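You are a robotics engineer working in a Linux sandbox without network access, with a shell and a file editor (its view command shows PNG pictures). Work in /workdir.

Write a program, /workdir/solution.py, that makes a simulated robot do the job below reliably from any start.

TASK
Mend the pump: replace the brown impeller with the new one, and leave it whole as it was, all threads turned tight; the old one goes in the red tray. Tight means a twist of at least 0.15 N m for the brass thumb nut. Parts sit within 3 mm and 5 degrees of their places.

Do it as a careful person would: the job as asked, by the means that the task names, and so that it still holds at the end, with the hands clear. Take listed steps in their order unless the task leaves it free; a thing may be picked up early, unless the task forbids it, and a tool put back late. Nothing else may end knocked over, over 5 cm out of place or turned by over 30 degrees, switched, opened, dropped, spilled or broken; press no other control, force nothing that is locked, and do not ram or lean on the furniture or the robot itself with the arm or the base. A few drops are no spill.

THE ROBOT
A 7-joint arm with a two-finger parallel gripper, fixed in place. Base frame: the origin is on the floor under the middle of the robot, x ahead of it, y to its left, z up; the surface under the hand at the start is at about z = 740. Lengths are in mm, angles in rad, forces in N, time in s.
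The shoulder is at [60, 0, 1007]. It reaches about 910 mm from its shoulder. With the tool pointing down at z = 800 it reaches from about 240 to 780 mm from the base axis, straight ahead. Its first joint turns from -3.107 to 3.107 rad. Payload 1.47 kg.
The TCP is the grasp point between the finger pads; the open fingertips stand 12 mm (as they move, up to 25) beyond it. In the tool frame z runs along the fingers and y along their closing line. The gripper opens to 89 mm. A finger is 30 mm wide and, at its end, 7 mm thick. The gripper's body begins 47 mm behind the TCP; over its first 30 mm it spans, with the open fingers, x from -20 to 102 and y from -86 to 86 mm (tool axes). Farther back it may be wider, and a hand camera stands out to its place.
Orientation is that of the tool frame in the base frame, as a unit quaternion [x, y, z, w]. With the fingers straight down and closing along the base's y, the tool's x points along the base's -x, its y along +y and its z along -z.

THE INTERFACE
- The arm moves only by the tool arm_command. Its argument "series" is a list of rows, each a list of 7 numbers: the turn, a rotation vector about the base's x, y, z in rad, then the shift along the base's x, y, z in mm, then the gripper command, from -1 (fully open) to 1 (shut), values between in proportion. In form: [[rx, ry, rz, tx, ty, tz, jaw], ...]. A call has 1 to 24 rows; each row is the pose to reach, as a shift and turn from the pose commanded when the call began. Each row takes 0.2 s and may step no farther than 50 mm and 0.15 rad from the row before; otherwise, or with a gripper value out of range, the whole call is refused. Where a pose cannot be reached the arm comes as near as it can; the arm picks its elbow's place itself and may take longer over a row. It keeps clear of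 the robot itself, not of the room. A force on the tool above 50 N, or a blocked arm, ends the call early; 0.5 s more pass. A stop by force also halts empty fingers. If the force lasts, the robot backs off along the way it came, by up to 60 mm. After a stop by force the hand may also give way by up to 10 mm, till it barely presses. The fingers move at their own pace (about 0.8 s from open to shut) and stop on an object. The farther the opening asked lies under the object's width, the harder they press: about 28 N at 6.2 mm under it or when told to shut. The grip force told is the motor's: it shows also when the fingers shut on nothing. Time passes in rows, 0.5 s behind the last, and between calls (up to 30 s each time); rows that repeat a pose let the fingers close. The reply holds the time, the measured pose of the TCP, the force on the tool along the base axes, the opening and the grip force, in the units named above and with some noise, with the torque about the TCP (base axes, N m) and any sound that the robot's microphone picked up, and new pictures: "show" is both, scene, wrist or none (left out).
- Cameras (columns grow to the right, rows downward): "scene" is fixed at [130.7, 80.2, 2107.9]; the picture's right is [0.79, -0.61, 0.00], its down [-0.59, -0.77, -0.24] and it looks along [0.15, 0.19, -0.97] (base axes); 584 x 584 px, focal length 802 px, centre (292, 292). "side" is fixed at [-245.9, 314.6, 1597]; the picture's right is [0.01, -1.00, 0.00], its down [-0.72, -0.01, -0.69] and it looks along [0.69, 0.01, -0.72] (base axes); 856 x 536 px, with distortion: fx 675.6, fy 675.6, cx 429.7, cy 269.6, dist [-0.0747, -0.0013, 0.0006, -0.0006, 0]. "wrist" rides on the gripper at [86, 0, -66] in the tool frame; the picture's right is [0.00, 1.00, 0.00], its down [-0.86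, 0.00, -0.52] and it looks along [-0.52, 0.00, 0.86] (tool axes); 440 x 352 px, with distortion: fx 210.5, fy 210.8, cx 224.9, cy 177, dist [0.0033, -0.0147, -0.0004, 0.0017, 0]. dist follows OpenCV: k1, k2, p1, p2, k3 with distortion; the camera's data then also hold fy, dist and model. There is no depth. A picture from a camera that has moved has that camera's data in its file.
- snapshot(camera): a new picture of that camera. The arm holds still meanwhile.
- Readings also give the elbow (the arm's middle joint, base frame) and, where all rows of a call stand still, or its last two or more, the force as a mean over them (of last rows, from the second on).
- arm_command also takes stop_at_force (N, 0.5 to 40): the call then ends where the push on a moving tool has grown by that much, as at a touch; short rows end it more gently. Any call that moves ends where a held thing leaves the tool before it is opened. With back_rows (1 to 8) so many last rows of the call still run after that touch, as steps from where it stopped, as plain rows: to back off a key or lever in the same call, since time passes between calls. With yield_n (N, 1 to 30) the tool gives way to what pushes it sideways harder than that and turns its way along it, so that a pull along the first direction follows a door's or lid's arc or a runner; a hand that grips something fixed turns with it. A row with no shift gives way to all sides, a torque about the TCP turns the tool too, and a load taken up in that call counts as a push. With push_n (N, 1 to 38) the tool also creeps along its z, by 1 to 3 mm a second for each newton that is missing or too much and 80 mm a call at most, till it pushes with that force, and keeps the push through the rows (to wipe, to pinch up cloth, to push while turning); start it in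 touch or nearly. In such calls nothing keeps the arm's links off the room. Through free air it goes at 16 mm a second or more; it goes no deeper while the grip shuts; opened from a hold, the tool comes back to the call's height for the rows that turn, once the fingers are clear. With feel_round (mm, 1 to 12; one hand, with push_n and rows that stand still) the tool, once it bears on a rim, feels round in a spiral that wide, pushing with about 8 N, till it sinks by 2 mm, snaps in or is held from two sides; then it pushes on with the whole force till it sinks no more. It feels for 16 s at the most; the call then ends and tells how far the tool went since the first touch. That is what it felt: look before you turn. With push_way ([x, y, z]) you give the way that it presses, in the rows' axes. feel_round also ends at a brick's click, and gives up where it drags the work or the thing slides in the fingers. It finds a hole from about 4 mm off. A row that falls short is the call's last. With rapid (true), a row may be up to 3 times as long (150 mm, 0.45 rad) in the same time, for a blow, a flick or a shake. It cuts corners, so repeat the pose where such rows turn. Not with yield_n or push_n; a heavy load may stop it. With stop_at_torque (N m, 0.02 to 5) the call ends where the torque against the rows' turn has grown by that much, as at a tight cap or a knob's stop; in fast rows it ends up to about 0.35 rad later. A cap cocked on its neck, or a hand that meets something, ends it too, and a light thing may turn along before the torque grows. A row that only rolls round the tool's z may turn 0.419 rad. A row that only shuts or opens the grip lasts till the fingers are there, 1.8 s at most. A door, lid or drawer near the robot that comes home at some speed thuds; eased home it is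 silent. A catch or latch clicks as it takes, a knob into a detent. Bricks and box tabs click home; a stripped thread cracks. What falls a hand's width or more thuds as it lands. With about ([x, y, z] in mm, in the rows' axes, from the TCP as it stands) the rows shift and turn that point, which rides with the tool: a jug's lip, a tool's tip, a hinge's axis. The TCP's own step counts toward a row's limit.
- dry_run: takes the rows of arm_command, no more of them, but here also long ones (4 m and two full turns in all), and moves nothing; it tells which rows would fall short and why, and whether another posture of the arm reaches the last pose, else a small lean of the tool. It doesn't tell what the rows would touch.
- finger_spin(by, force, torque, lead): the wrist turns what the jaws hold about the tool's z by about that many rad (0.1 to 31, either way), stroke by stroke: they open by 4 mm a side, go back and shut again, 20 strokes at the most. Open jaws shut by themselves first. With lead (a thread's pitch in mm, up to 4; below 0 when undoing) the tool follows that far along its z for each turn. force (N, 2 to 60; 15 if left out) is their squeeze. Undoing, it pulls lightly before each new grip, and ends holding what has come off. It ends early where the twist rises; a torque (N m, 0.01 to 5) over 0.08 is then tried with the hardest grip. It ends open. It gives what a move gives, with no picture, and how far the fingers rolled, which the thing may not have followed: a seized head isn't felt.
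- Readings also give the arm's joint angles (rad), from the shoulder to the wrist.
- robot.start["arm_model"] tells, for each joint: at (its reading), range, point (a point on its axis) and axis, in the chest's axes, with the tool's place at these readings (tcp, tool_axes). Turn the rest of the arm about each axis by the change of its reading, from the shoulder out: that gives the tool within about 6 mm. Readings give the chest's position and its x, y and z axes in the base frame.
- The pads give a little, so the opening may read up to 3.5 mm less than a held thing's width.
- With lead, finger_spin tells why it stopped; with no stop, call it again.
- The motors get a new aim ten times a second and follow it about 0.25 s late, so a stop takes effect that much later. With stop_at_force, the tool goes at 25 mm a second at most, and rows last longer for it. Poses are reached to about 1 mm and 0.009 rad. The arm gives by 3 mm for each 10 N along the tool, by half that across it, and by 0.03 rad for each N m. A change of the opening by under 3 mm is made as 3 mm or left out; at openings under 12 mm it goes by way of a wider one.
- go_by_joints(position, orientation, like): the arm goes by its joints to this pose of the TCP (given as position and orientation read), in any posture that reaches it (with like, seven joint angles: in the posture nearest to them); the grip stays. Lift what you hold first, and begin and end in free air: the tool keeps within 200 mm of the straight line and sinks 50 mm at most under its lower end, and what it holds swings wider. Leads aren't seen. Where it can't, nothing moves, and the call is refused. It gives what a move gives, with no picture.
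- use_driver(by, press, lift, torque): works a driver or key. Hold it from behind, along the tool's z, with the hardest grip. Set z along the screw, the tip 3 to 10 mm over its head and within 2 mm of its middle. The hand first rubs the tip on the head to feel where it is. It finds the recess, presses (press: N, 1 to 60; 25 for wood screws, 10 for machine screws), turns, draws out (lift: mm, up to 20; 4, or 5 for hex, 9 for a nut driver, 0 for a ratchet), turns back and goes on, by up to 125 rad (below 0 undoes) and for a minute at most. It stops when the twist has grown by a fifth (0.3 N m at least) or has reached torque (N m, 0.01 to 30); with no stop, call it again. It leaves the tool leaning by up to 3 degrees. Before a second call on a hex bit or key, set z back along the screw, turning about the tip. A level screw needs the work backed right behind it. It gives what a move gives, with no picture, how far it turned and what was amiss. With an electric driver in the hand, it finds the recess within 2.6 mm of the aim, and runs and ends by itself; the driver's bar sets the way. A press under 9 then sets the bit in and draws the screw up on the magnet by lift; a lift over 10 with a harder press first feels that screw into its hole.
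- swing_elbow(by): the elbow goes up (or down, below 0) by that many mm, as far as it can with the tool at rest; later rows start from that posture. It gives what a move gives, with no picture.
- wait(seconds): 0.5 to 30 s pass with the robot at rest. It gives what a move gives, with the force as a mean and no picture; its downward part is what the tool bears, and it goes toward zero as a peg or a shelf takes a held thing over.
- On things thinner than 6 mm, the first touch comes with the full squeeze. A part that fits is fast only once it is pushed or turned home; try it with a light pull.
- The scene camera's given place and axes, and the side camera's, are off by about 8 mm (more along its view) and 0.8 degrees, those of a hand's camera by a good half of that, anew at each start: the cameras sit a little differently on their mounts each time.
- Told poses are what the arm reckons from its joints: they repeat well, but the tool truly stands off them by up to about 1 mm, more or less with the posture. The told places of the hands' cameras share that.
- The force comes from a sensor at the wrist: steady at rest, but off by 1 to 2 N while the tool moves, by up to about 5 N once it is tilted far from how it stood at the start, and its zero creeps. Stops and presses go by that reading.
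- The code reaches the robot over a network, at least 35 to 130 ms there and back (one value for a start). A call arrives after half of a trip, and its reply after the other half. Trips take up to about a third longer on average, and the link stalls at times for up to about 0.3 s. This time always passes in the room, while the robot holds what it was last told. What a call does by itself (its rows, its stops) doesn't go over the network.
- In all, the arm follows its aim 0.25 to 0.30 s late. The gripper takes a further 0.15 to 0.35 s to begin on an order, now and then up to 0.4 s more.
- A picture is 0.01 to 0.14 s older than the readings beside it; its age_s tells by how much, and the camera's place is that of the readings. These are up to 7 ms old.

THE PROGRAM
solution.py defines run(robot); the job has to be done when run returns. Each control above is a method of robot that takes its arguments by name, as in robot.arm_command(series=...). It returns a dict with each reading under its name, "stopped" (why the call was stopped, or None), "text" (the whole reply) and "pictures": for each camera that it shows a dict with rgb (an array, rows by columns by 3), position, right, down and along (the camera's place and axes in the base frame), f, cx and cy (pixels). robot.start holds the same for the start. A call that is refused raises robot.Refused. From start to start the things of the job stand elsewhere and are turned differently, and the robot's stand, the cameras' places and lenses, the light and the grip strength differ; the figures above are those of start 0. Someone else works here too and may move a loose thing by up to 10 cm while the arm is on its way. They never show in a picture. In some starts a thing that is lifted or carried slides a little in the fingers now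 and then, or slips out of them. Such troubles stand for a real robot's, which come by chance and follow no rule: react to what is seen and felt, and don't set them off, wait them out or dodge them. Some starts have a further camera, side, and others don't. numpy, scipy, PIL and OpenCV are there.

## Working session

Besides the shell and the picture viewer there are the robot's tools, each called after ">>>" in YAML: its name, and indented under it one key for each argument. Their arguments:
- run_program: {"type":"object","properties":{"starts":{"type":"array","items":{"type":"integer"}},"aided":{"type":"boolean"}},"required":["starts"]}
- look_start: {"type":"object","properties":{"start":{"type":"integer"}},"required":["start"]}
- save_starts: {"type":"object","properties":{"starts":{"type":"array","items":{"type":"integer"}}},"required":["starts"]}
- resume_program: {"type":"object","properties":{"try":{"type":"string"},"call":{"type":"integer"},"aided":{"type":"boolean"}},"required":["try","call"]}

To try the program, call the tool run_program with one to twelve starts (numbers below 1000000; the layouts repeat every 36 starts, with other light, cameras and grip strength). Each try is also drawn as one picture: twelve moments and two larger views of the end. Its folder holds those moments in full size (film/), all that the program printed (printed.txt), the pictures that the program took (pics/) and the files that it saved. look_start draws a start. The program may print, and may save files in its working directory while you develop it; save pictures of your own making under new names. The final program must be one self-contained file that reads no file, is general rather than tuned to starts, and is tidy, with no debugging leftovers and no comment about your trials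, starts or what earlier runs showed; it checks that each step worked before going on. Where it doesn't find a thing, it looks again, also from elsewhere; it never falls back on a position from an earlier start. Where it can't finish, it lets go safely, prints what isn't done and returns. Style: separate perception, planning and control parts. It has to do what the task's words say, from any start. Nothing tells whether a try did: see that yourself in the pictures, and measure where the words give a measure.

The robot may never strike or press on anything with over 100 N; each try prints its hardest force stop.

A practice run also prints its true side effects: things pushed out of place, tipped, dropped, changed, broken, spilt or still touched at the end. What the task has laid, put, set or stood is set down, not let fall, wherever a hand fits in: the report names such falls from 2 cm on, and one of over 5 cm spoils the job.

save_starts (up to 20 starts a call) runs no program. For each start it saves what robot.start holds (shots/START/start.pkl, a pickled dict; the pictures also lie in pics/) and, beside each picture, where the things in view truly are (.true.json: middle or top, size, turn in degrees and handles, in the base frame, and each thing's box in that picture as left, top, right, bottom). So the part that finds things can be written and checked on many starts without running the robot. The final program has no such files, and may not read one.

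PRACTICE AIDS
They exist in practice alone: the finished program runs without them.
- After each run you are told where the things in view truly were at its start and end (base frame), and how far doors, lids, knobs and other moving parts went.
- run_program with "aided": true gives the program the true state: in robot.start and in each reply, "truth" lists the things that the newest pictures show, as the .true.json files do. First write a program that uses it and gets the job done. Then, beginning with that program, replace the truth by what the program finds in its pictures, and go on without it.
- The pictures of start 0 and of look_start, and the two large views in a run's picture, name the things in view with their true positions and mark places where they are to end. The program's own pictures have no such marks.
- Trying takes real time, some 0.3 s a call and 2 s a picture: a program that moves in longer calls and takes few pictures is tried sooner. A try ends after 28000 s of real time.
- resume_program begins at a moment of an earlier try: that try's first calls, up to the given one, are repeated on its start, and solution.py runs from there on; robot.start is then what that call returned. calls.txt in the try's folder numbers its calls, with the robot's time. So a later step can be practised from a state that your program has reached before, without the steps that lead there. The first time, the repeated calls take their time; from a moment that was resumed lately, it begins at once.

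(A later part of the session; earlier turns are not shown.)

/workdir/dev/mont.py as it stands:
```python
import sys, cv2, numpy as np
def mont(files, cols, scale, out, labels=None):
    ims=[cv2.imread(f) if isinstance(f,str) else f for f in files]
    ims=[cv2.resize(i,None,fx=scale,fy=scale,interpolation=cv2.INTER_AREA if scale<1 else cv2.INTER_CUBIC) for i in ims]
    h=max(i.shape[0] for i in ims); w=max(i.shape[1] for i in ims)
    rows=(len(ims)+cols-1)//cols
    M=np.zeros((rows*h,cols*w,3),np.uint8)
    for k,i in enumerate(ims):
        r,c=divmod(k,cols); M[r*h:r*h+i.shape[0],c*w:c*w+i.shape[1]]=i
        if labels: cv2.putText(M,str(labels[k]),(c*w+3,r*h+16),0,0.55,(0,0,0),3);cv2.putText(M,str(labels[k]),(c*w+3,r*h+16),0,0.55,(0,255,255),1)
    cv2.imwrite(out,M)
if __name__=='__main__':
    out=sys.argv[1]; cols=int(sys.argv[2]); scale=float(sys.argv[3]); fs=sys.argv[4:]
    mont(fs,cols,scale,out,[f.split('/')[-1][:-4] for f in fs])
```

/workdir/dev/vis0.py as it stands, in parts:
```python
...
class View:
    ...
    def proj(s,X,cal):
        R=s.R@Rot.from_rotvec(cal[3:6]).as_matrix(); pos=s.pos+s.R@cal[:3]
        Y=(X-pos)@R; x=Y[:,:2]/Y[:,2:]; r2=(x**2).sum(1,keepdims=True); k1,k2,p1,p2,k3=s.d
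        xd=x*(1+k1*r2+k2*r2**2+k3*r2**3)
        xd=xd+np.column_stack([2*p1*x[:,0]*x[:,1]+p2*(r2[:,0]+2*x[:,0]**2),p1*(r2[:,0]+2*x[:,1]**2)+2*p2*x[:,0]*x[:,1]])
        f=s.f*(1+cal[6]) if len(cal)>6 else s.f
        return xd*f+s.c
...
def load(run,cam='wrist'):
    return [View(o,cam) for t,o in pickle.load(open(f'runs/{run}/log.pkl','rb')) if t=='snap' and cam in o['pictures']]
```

View /workdir/dev/v/m2.png

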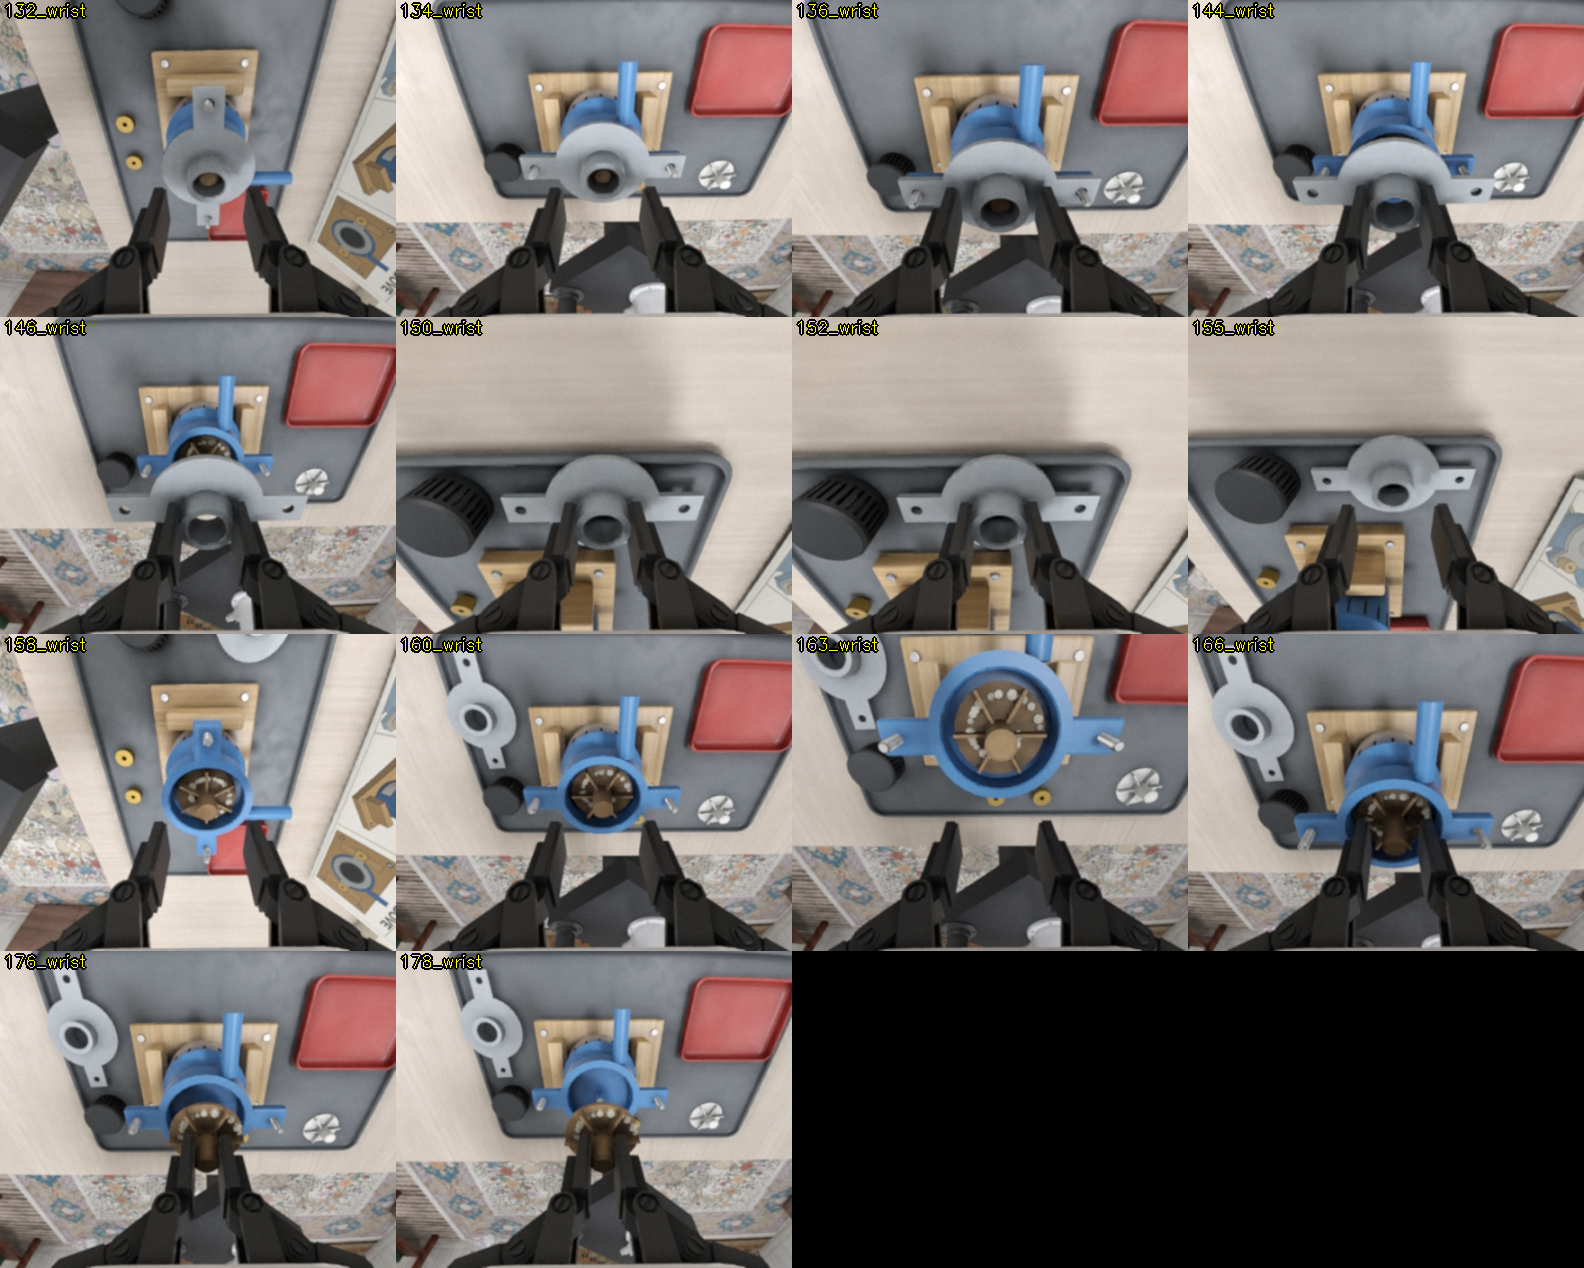

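View /workdir/dev/v/m3.png

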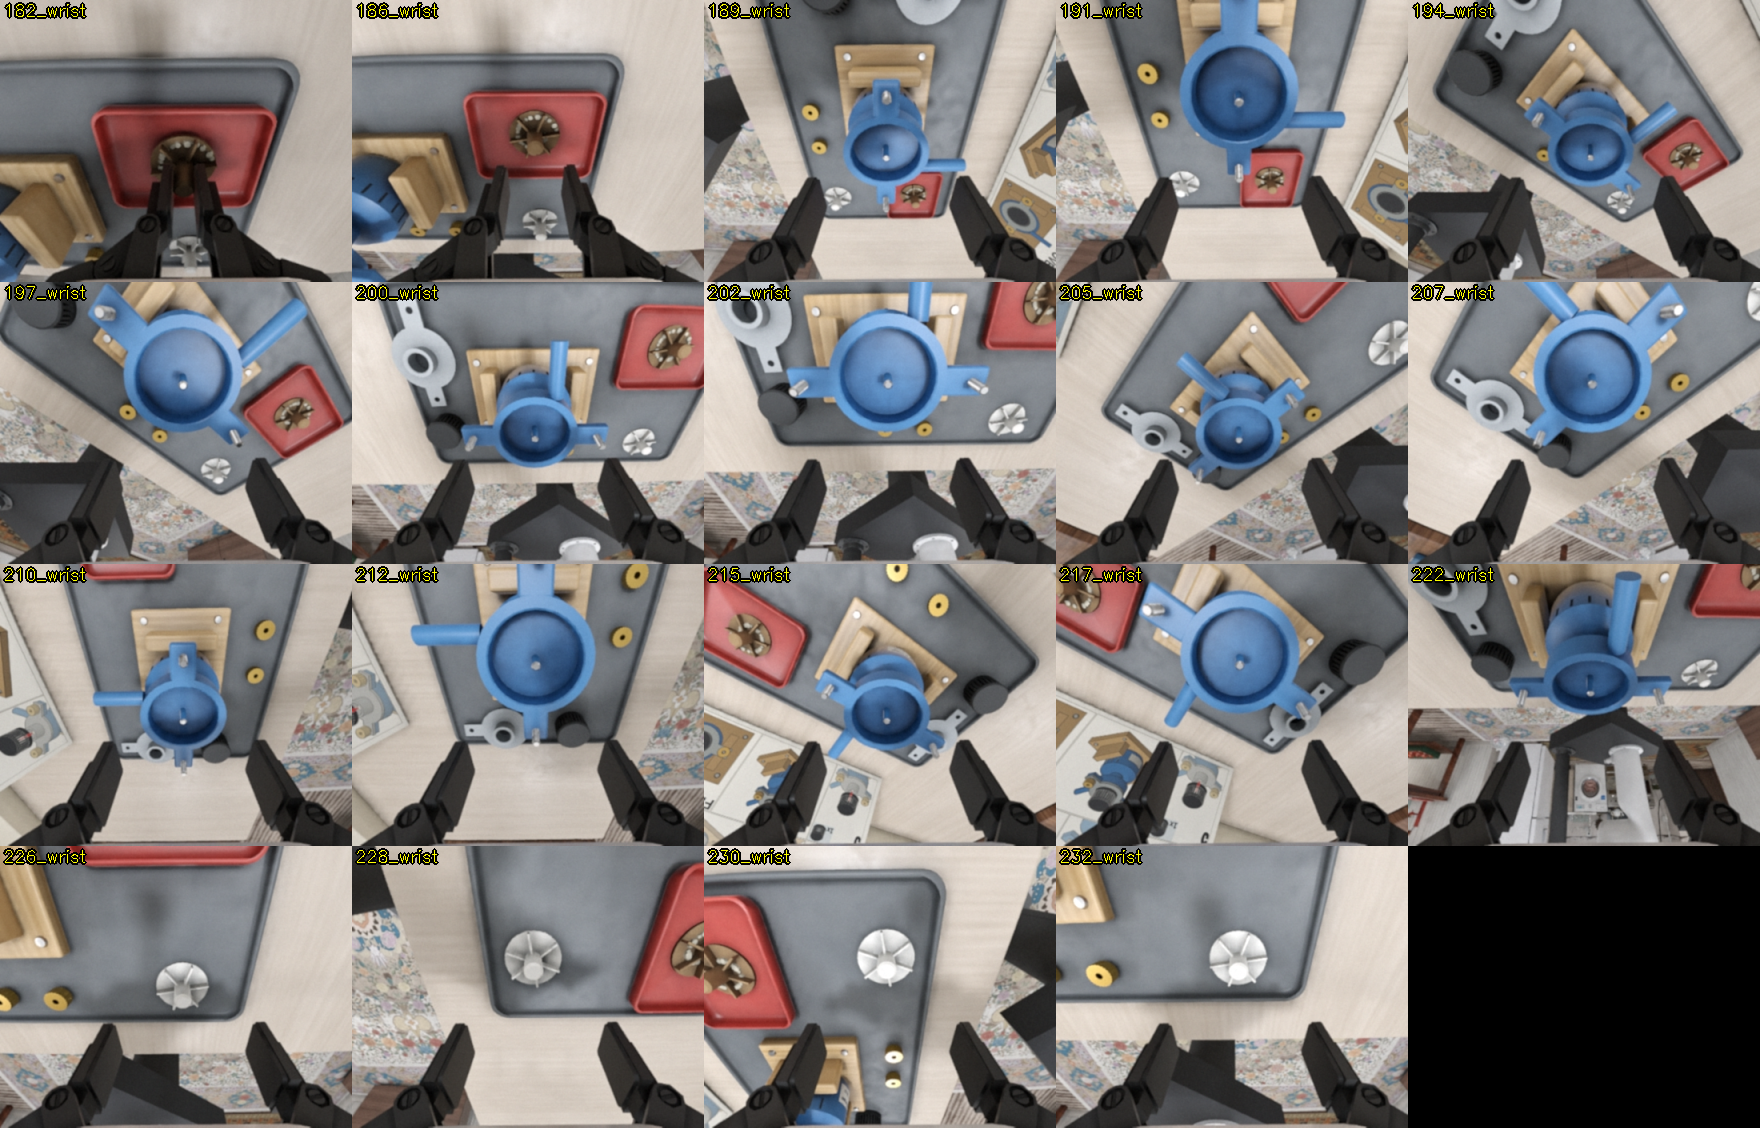

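View /workdir/dev/v/m4.png

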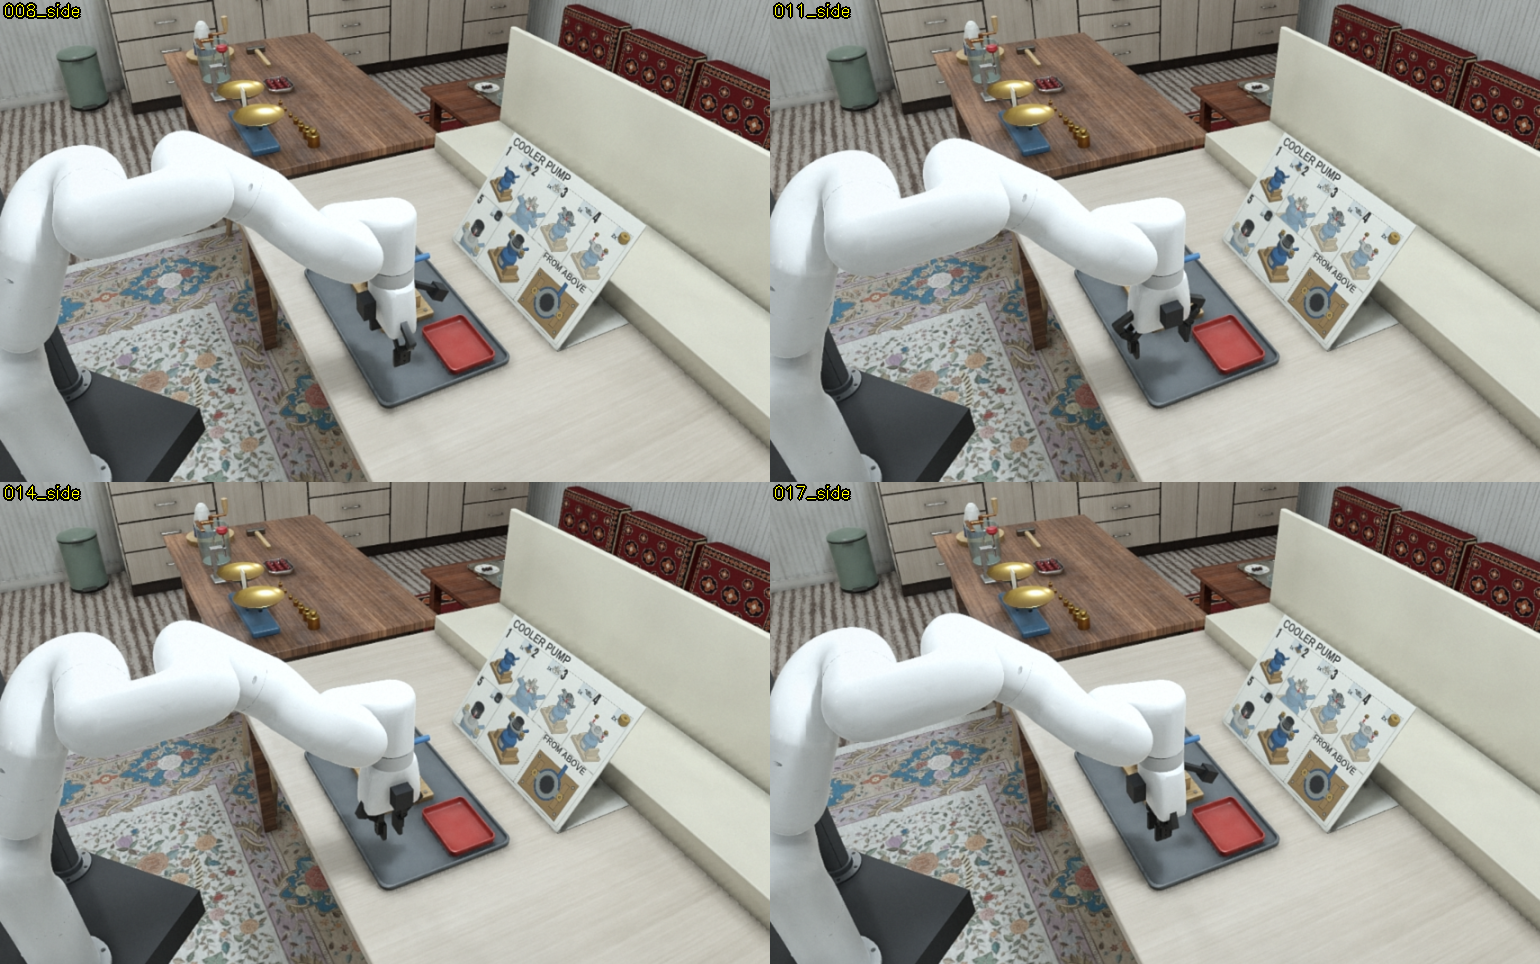

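```bash
cd /workdir; python3 - <<'E'
import json,pickle,numpy as np
U=np.array([1,-1])/2**.5; V=np.array([1,1])/2**.5
for s in range(40):
    T={}
    for cam in('scene','side','wrist'):
        try: t=json.load(open(f'shots/{s}/pics/000_{cam}.true.json'))['things']
        except: continue
        for x in t: T.setdefault(x['name'],x)
    st=pickle.load(open(f'shots/{s}/start.pkl','rb'))
    c=np.array(T['grey pump cover']['centre'][:2]); uv=lambda p:np.round([(np.array(p[:2])-c)@U,(np.array(p[:2])-c)@V])
    sh=np.array([60,0]); r=lambda p:round(float(np.linalg.norm(np.array(p[:2])-sh)))
    n=T.get('new impeller'); rt=T.get('pump scrap')
    print(s,c,'r',r(c),'sh_uv',uv(sh),'imp',uv(n['centre']) if n else None,n['foot_top_z'][0] if n else None,'red',uv(rt['top']) if rt else None,rt['yaw'] if rt else '',r(rt['top']) if rt else '','tcp',np.round(st['position']),list(T)[5:])
E
python3 dev/mont.py dev/v/m1.png 6 0.5 $(for s in $(seq 0 35); do echo shots/$s/pics/000_scene.png; done)
```

```text
0 [322. 463.] r 532 sh_uv [ 142. -513.] imp [ 199. -173.] 740.0 red [180.  59.] -45.0 573 tcp [ 369.  132. 1107.] []
1 [216. 569.] r 590 sh_uv [ 292. -513.] imp [180. -71.] 746.0 red [180.  59.] -45.0 583 tcp [ 353.  401. 1096.] ['red tray', 'blue cooler pump', 'grey tray', 'pump leaflet']
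2 [322. 463.] r 532 sh_uv [ 142. -513.] imp [  45. -107.] 746.0 red [180.  59.] -45.0 573 tcp [  82.  375. 1154.] []
3 [357. 499.] r 581 sh_uv [ 143. -563.] imp [ 141. -103.] 746.0 red [180.  60.] -45.0 624 tcp [ -40.  377. 1154.] []
4 [357. 569.] r 642 sh_uv [ 192. -612.] imp [ 165. -105.] 746.0 red [177.  44.] 57.0 656 tcp [ 294.  292. 1056.] ['blue cooler pump', 'grey tray', 'red tray']
5 [322. 463.] r 532 sh_uv [ 142. -513.] imp [190. -93.] 746.0 red [180.  59.] -45.0 573 tcp [ 382.  372. 1095.] ['blue cooler pump', 'grey tray', 'red tray', 'pump leaflet']
6 [322. 605.] r 659 sh_uv [ 243. -613.] imp [165. -95.] 746.0 red [180.  59.] -45.0 675 tcp [ -33.  359. 1093.] []
7 [286. 640.] r 679 sh_uv [ 293. -612.] imp [204. -64.] 746.0 red [180.  60.] -45.0 682 tcp [ 372.  122. 1103.] []
8 [392. 463.] r 570 sh_uv [  93. -562.] imp [223. -93.] 746.0 red [180.  60.] -45.0 628 tcp [ 255.  413. 1121.] ['blue cooler pump', 'grey tray']
9 [286. 569.] r 612 sh_uv [ 243. -562.] imp [ 169. -105.] 746.0 red [166.  29.] -45.0 596 tcp [ 440.  252. 1154.] []
10 [357. 499.] r 581 sh_uv [ 143. -563.] imp [ 216. -102.] 746.0 red [180.  60.] -45.0 624 tcp [ 185.  490. 1136.] ['blue cooler pump', 'grey tray']
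11 [216. 569.] r 590 sh_uv [ 292. -513.] imp [-141.  -13.] 746.0 red [180.  59.] -45.0 583 tcp [  48.  365. 1141.] ['blue cooler pump']
12 [322. 605.] r 659 sh_uv [ 243. -613.] imp [ 226. -106.] 746.0 red [180.  59.] -45.0 675 tcp [ 379.  376. 1094.] ['red tray', 'blue cooler pump', 'grey tray']
13 [392. 534.] r 629 sh_uv [ 143. -612.] imp [144. -69.] 746.0 red [180.  60.] -45.0 674 tcp [ 389.   45. 1136.] []
14 [392. 605.] r 690 sh_uv [ 193. -663.] imp [205. -48.] 746.0 red [180.  60.] -45.0 723 tcp [ 356.  124. 1126.] []
15 [428. 569.] r 678 sh_uv [ 142. -663.] imp [223. -57.] 746.0 red [180.  60.] -45.0 724 tcp [ 388.  118. 1055.] []
16 [392. 534.] r 629 sh_uv [ 143. -612.] imp [ 163. -105.] 746.0 red [180.  60.] -45.0 674 tcp [ 404.   68. 1144.] []
17 [392. 534.] r 629 sh_uv [ 143. -612.] imp [198. -41.] 746.0 red [180.  60.] -45.0 674 tcp [ 338.  413. 1139.] ['blue cooler pump', 'grey tray']
18 [251. 605.] r 634 sh_uv [ 293. -563.] imp [218. -64.] 746.0 red [180.  60.] -45.0 633 tcp [ 401.  258. 1156.] []
19 [357. 499.] r 581 sh_uv [ 143. -563.] imp [207. -36.] 746.0 red [180.  60.] -45.0 624 tcp [ 360.   99. 1084.] []
20 [428. 569.] r 678 sh_uv [ 142. -663.] imp [215. -40.] 746.0 red [180.  60.] -45.0 724 tcp [   9.  384. 1053.] []
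21 [286. 569.] r 612 sh_uv [ 243. -562.] imp [144. -49.] 746.0 red [180.  60.] -45.0 625 tcp [ 409.  343. 1070.] ['red tray', 'blue cooler pump', 'grey tray']
22 [286. 569.] r 612 sh_uv [ 243. -562.] imp [226. -72.] 746.0 red [180.  60.] -45.0 625 tcp [ 162.  413. 1120.] ['blue cooler pump', 'grey tray']
23 [428. 499.] r 620 sh_uv [  93. -613.] imp [185. -96.] 746.0 red [180.  60.] -45.0 679 tcp [ 102.  465. 1145.] []
24 [463. 534.] r 669 sh_uv [  93. -663.] imp [214. -88.] 746.0 red [180.  60.] -45.0 728 tcp [ 242.  464. 1078.] ['blue cooler pump', 'grey tray']
25 [322. 463.] r 532 sh_uv [ 142. -513.] imp [146. -54.] 746.0 red [180.  59.] -45.0 573 tcp [ 203.  403. 1115.] ['blue cooler pump', 'grey tray']
26 [392. 605.] r 690 sh_uv [ 193. -663.] imp [223. -69.] 746.0 red [180.  60.] -45.0 723 tcp [ 404.  206. 1075.] []
27 [392. 534.] r 629 sh_uv [ 143. -612.] imp [ 174. -175.] 740.0 red [180.  60.] -45.0 674 tcp [ 236.  301. 1080.] ['blue cooler pump', 'grey tray']
28 [251. 534.] r 567 sh_uv [ 243. -513.] imp [159. -86.] 746.0 red [180.  60.] -45.0 576 tcp [  31.  404. 1094.] ['blue cooler pump', 'grey tray']
29 [286. 569.] r 612 sh_uv [ 243. -562.] imp [-131.  -57.] 746.0 red [180.  60.] -45.0 625 tcp [ 326.  352. 1127.] ['blue cooler pump', 'red tray', 'grey tray']
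30 [392. 605.] r 690 sh_uv [ 193. -663.] imp [-135.  -56.] 746.0 red [180.  60.] -45.0 723 tcp [ 355.  399. 1135.] ['blue cooler pump', 'grey tray']
31 [286. 569.] r 612 sh_uv [ 243. -562.] imp [227. -95.] 746.0 red [180.  60.] -45.0 625 tcp [ 259.  376. 1112.] ['blue cooler pump', 'grey tray', 'red tray']
32 [463. 534.] r 669 sh_uv [  93. -663.] imp [  55. -106.] 746.0 red [188. -48.] -131.0 622 tcp [ 391.   17. 1052.] []
33 [357. 499.] r 581 sh_uv [ 143. -563.] imp [188. -42.] 746.0 red [180.  60.] -45.0 624 tcp [ 270.  378. 1151.] ['blue cooler pump', 'grey tray']
34 [286. 499.] r 548 sh_uv [ 193. -513.] imp [165. -38.] 746.0 red [180.  60.] -45.0 573 tcp [ 435.  175. 1076.] ['red tray']
35 [428. 499.] r 620 sh_uv [  93. -613.] imp [214. -49.] 746.0 red [180.  60.] -45.0 679 tcp [ 337.  125. 1160.] []
36 [322. 463.] r 532 sh_uv [ 142. -513.] imp [ 199. -173.] 740.0 red [180.  59.] -45.0 573 tcp [ 371.  384. 1100.] ['blue cooler pump', 'grey tray', 'red tray', 'pump leaflet']
37 [216. 569.] r 590 sh_uv [ 292. -513.] imp [180. -71.] 746.0 red [180.  59.] -45.0 583 tcp [   5.  434. 1090.] ['blue cooler pump', 'grey tray']
38 [322. 463.] r 532 sh_uv [ 142. -513.] imp [  45. -107.] 746.0 red [180.  59.] -45.0 573 tcp [ 325.  209. 1137.] ['blue cooler pump']
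39 [357. 499.] r 581 sh_uv [ 143. -563.] imp [ 141. -103.] 746.0 red [180.  60.] -45.0 624 tcp [ 372.  268. 1070.] ['blue cooler pump', 'red tray', 'grey tray']
```

View /workdir/dev/v/m1.png

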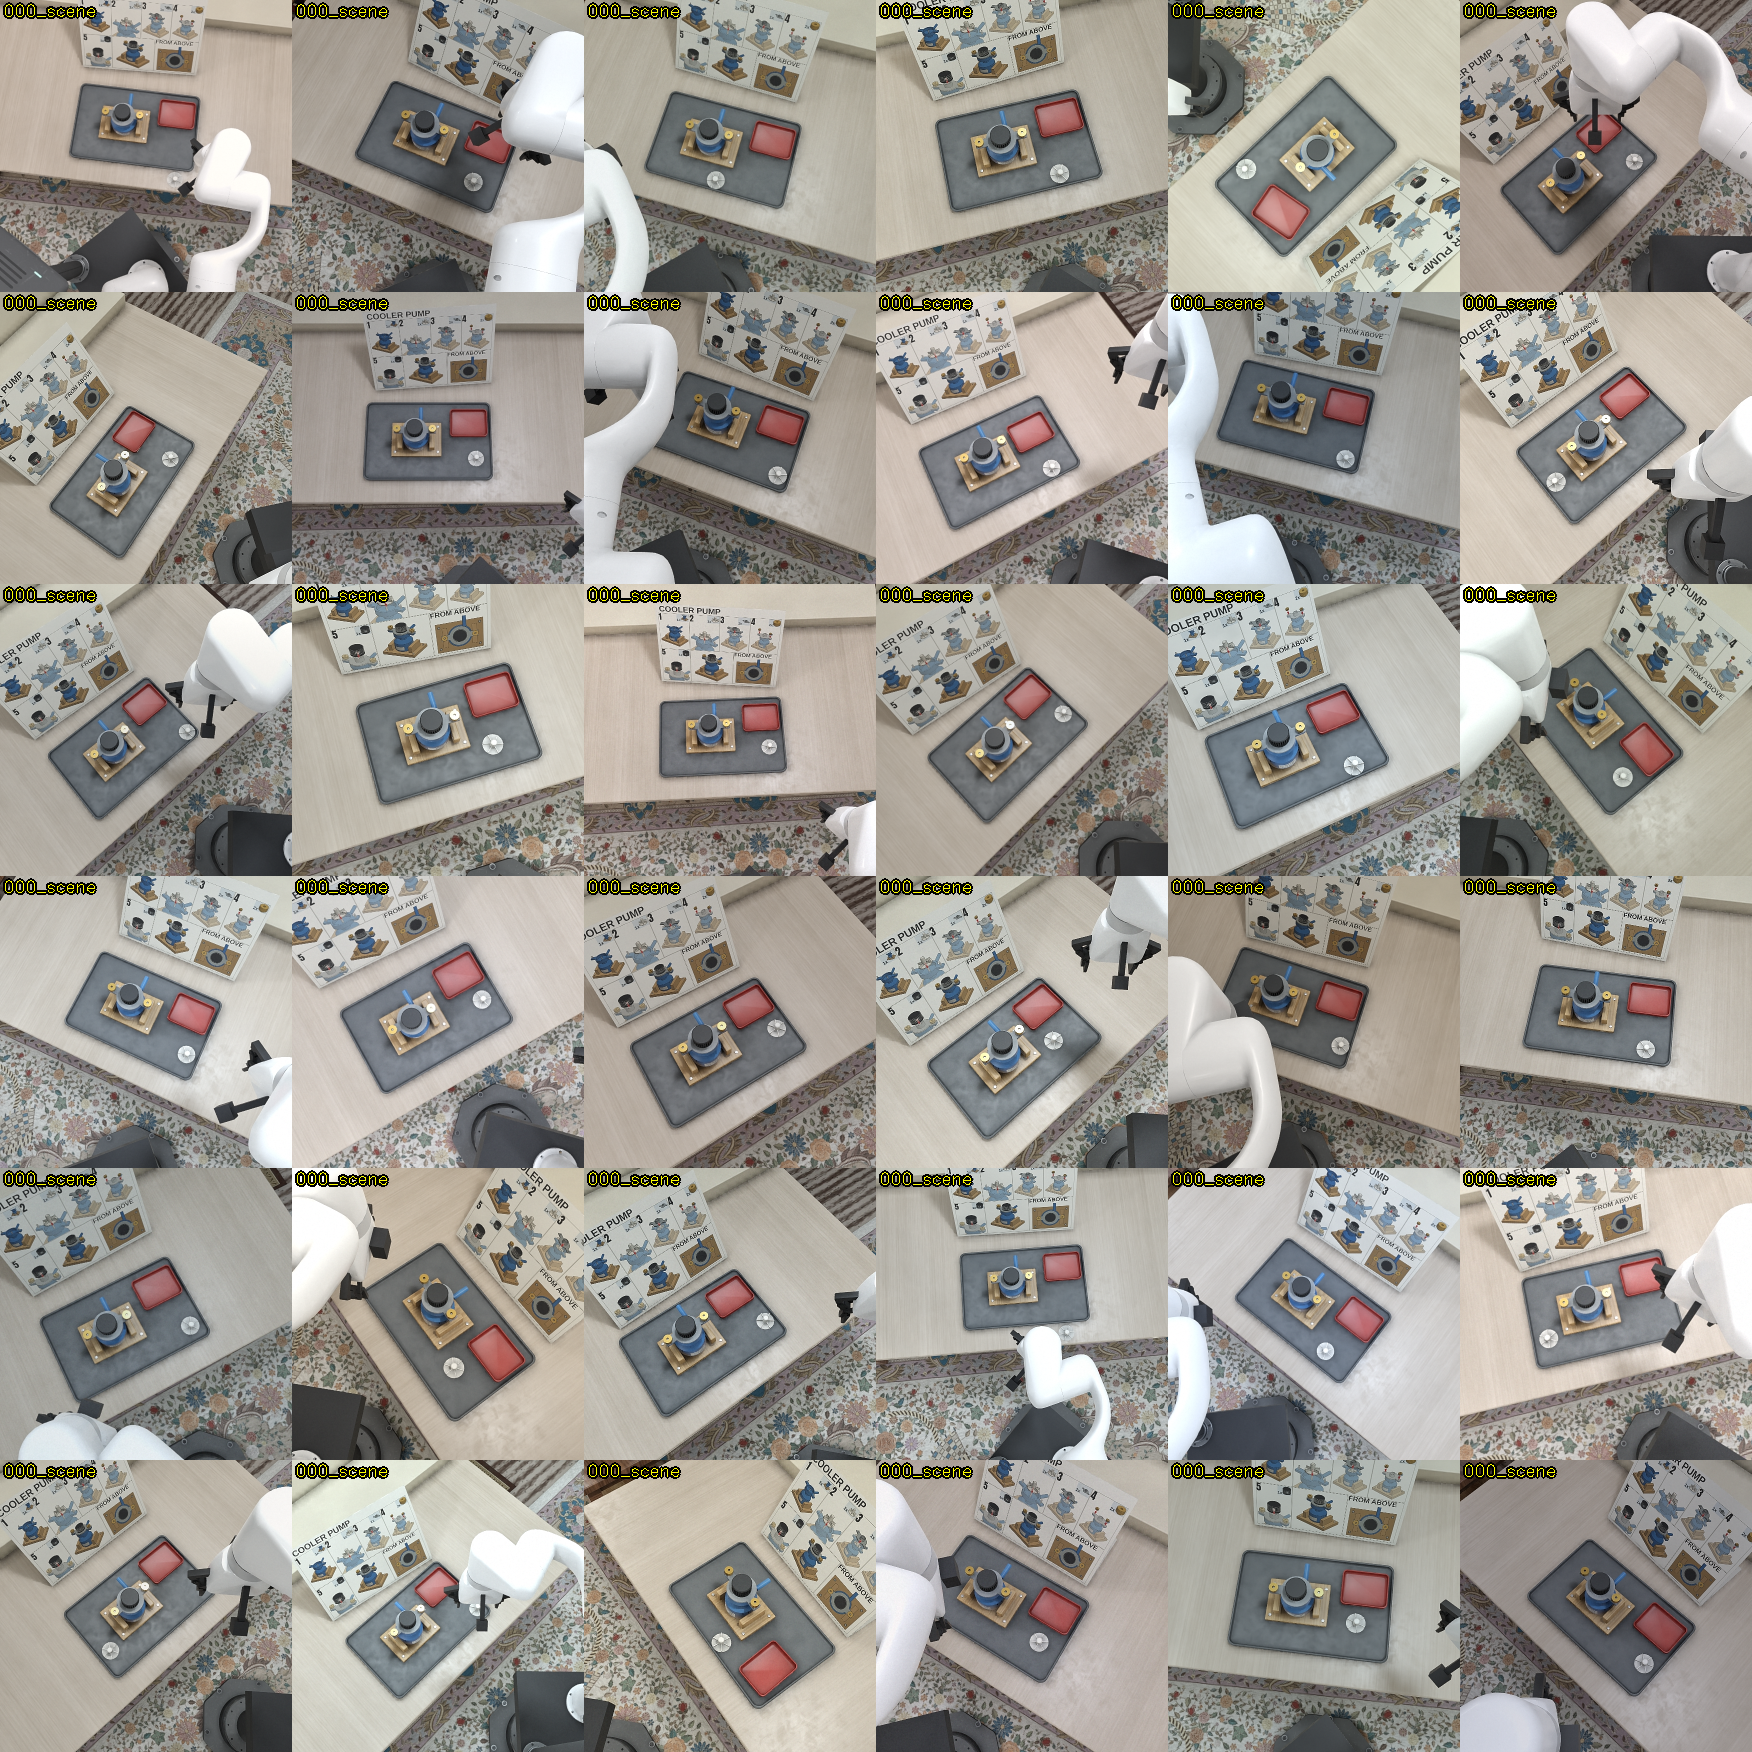

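```bash
cd /workdir; cat > dev/h1.py <<'E'
from vis0 import *; from mont import mont
print(dict(zip('ro ri ez eu ev su sz sr hz hr bu bv bz cu cv cz cr'.split(),np.load('dev/x5.npy')[9:].round(2).tolist())))
ims=[]
for run in('016_start14','016_start30'):
  for cam in ('side',):
    for v in load(run,cam)[:4]:
        sc=4; im=cv2.resize(v.rgb[...,::-1],None,fx=sc,fy=sc,interpolation=cv2.INTER_CUBIC)
        def line(a,b,col):
            p=v.proj(v.tcp+np.array([a,b],float)@v.Rt.T,np.zeros(6)); p=((p+.5)*sc).astype(int); cv2.line(im,tuple(p[0]),tuple(p[1]),col,1,cv2.LINE_AA)
        def rect(x0,x1,y,z,col):
            for a,b in(((x0,-y),(x1,-y)),((x1,-y),(x1,y)),((x1,y),(x0,y)),((x0,y),(x0,-y))): line([*a,z],[*b,z],col)
        rect(-15,15,v.gap/2+7,12 if v.gap>80 else 25,(0,255,0)); rect(-20,20,86,-47,(0,0,255)); rect(-62,-20,20,-72,(255,0,0)); rect(70,102,18,-55,(255,0,255))
        c=(v.proj(v.tcp[None]+[0,0,60],np.zeros(6))[0]*sc).astype(int); ims.append(im[c[1]-210:c[1]+210,c[0]-220:c[0]+220])
mont(ims,4,1,'dev/v/a.png')
E
cd /workdir; PYTHONPATH=dev python3 dev/h1.py; python3 - <<'E'
import pickle
print({tuple(pickle.load(open(f'/workdir/shots/{s}/start.pkl','rb'))['chest position']) for s in range(40)})
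for s in range(0,40,5):
    o=pickle.load(open(f'/workdir/shots/{s}/start.pkl','rb')); print(o['joint angles'],o['orientation'],o['pictures']['wrist']['f'],o['pictures']['wrist']['rgb'].shape,o['pictures']['scene']['f'],o['pictures']['scene']['rgb'].shape,o['pictures']['scene']['position'])
E
```

```text
{(0.0, 0.1, 1006.9), (0.0, -0.2, 1006.9), (0.2, 0.1, 1007.1), (0.2, -0.2, 1007.1), (0.1, 0.1, 1007.2), (-0.0, 0.2, 1007.0), (0.1, -0.2, 1006.8), (0.0, -0.1, 1007.0), (0.1, 0.1, 1006.9), (-0.0, -0.1, 1007.1), (0.2, 0.1, 1006.9), (0.1, -0.2, 1007.0), (-0.1, -0.1, 1007.0), (-0.3, -0.1, 1006.9), (-0.0, 0.0, 1007.0), (0.0, -0.1, 1006.9), (-0.0, 0.0, 1007.1), (0.1, -0.1, 1006.9), (-0.0, 0.0, 1006.8), (-0.1, 0.0, 1007.0), (0.2, -0.1, 1006.9), (0.0, 0.1, 1007.0), (-0.1, 0.0, 1007.1), (0.0, 0.1, 1007.1), (0.2, 0.0, 1007.1), (-0.0, -0.2, 1007.0), (0.0, 0.1, 1006.8), (0.1, -0.0, 1006.9), (-0.1, 0.0, 1006.9)}
[1.223, -0.599, -0.569, 2.073, -0.309, 1.587, -2.409] [0.0, 1.0, 0.0, 0.0] 210.5 (352, 440, 3) 802.3 (584, 584, 3) [ 130.7   80.2 2107.9]
[0.853, 0.054, 0.003, 1.613, 0.002, 1.475, -2.285] [0.001, 1.0, 0.001, -0.001] 210.5 (352, 440, 3) 626.8 (584, 584, 3) [  67.1  351.7 1710.5]
[1.164, 0.134, 0.176, 1.395, -0.024, 1.614, -1.805] [0.0, 1.0, 0.001, 0.0] 210.5 (352, 440, 3) 654.9 (584, 584, 3) [ 238.5  144.9 1695.9]
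[1.283, -0.628, -0.696, 2.196, -0.389, 1.463, -2.41] [0.0, 1.0, 0.0, 0.0] 210.5 (352, 440, 3) 667.9 (584, 584, 3) [ 224.9  488.7 1747. ]
[1.696, -0.312, 0.005, 2.112, 0.002, 1.34, -1.44] [0.0, 1.0, 0.0, 0.0] 210.5 (352, 440, 3) 732.0 (584, 584, 3) [ 123.2  413.8 1749. ]
[1.218, -0.159, 0.01, 1.789, 0.002, 1.513, -1.913] [0.0, 1.0, 0.0, 0.0] 210.5 (352, 440, 3) 726.9 (584, 584, 3) [ 378.4  136.9 1703.7]
[0.932, 0.096, 0.003, 1.443, 0.0, 1.602, -2.206] [0.0, 1.0, 0.0, 0.0] 210.5 (352, 440, 3) 607.1 (584, 584, 3) [ 160.9  561.9 1724.3]
[1.169, -0.623, -0.454, 1.958, -0.264, 1.751, -2.398] [0.0, 1.0, 0.0, 0.0] 210.5 (352, 440, 3) 688.4 (584, 584, 3) [ 417.2  127.9 1718.3]Traceback (most recent call last):
  File "/workdir/dev/h1.py", line 1, in <module>
    from vis0 import *; from mont import mont
    ^^^^^^^^^^^^^^^^^^
  File "/workdir/dev/vis0.py", line 1, in <module>
    import numpy as np, cv2, pickle, sys
ModuleNotFoundError: No module named 'cv2'
```

View /workdir/dev/v/a.png

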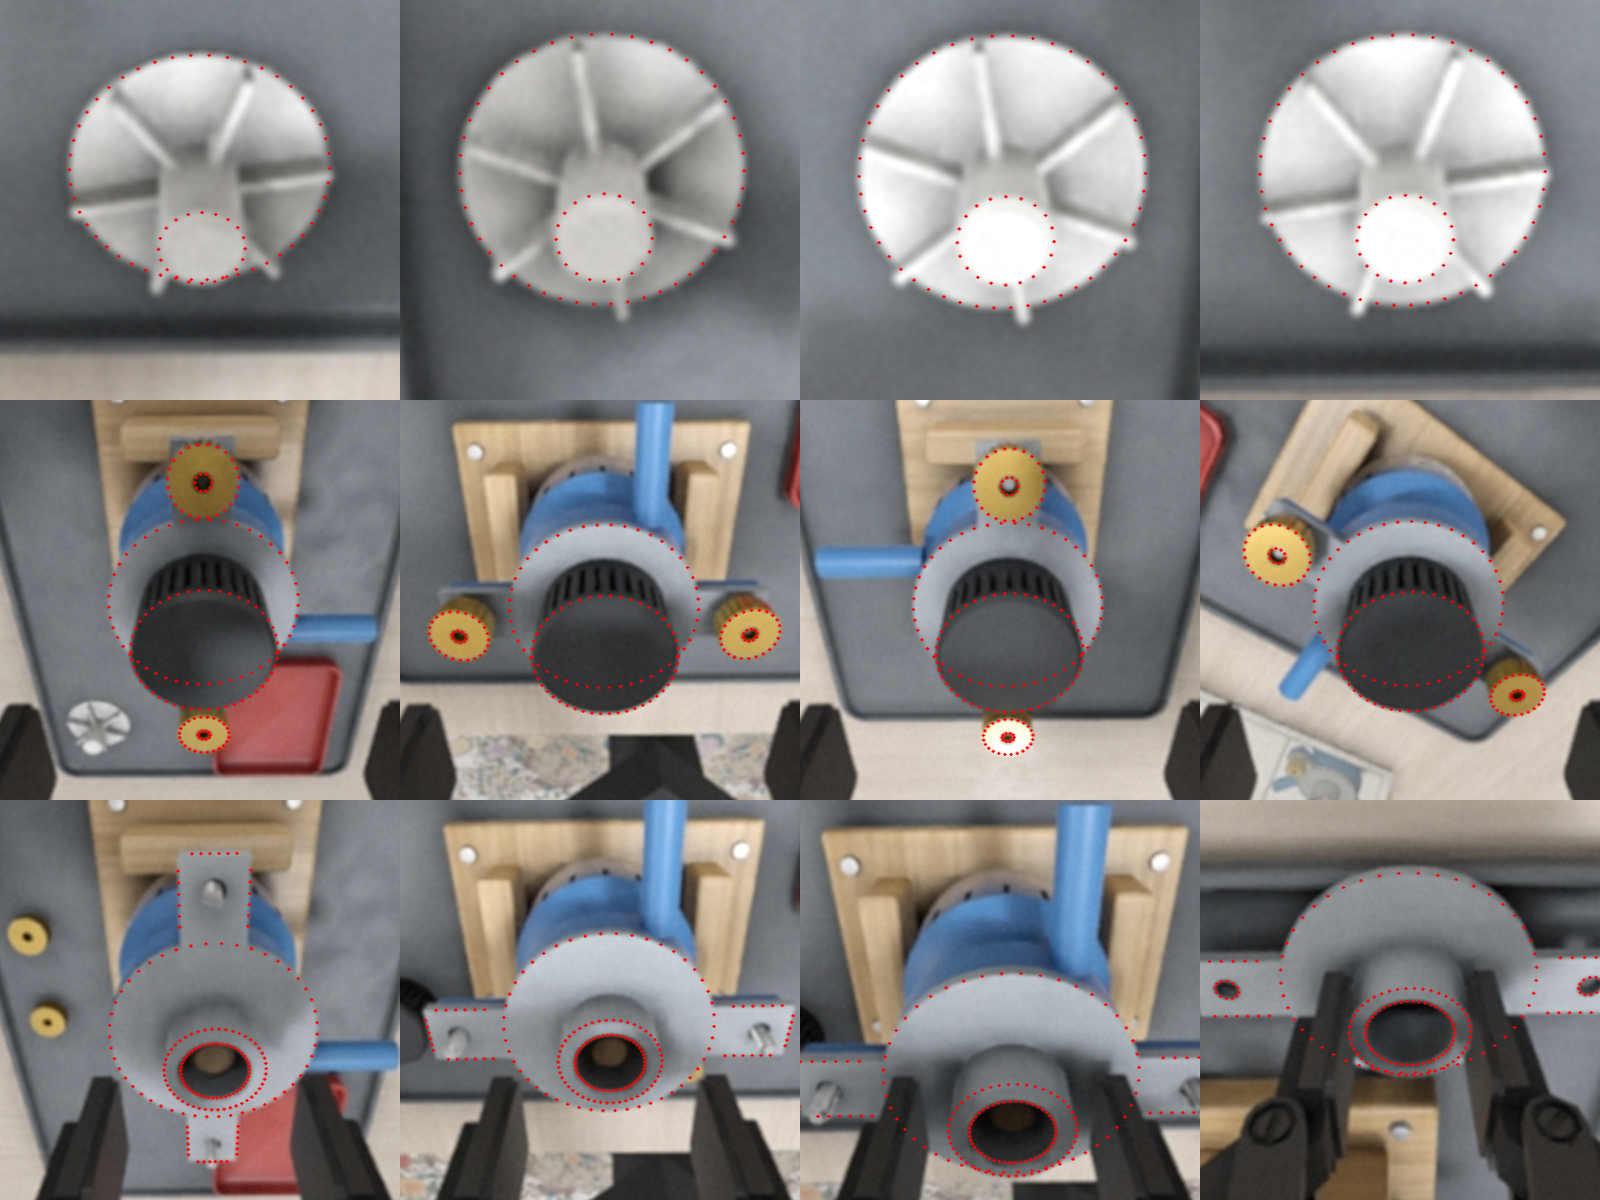

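```bash
cd /workdir; echo $PYTHONPATH; python3 dev/h1.py
```

```text
{'ro': 39.12, 'ri': 31.74, 'ez': -0.32, 'eu': 65.84, 'ev': 9.84, 'su': 56.02, 'sz': 16.64, 'sr': 2.02, 'hz': 3.29, 'hr': 2.85, 'bu': 85.45, 'bv': 60.2, 'bz': -106.77, 'cu': 73.33, 'cv': 45.08, 'cz': -101.79, 'cr': 3.78}
```

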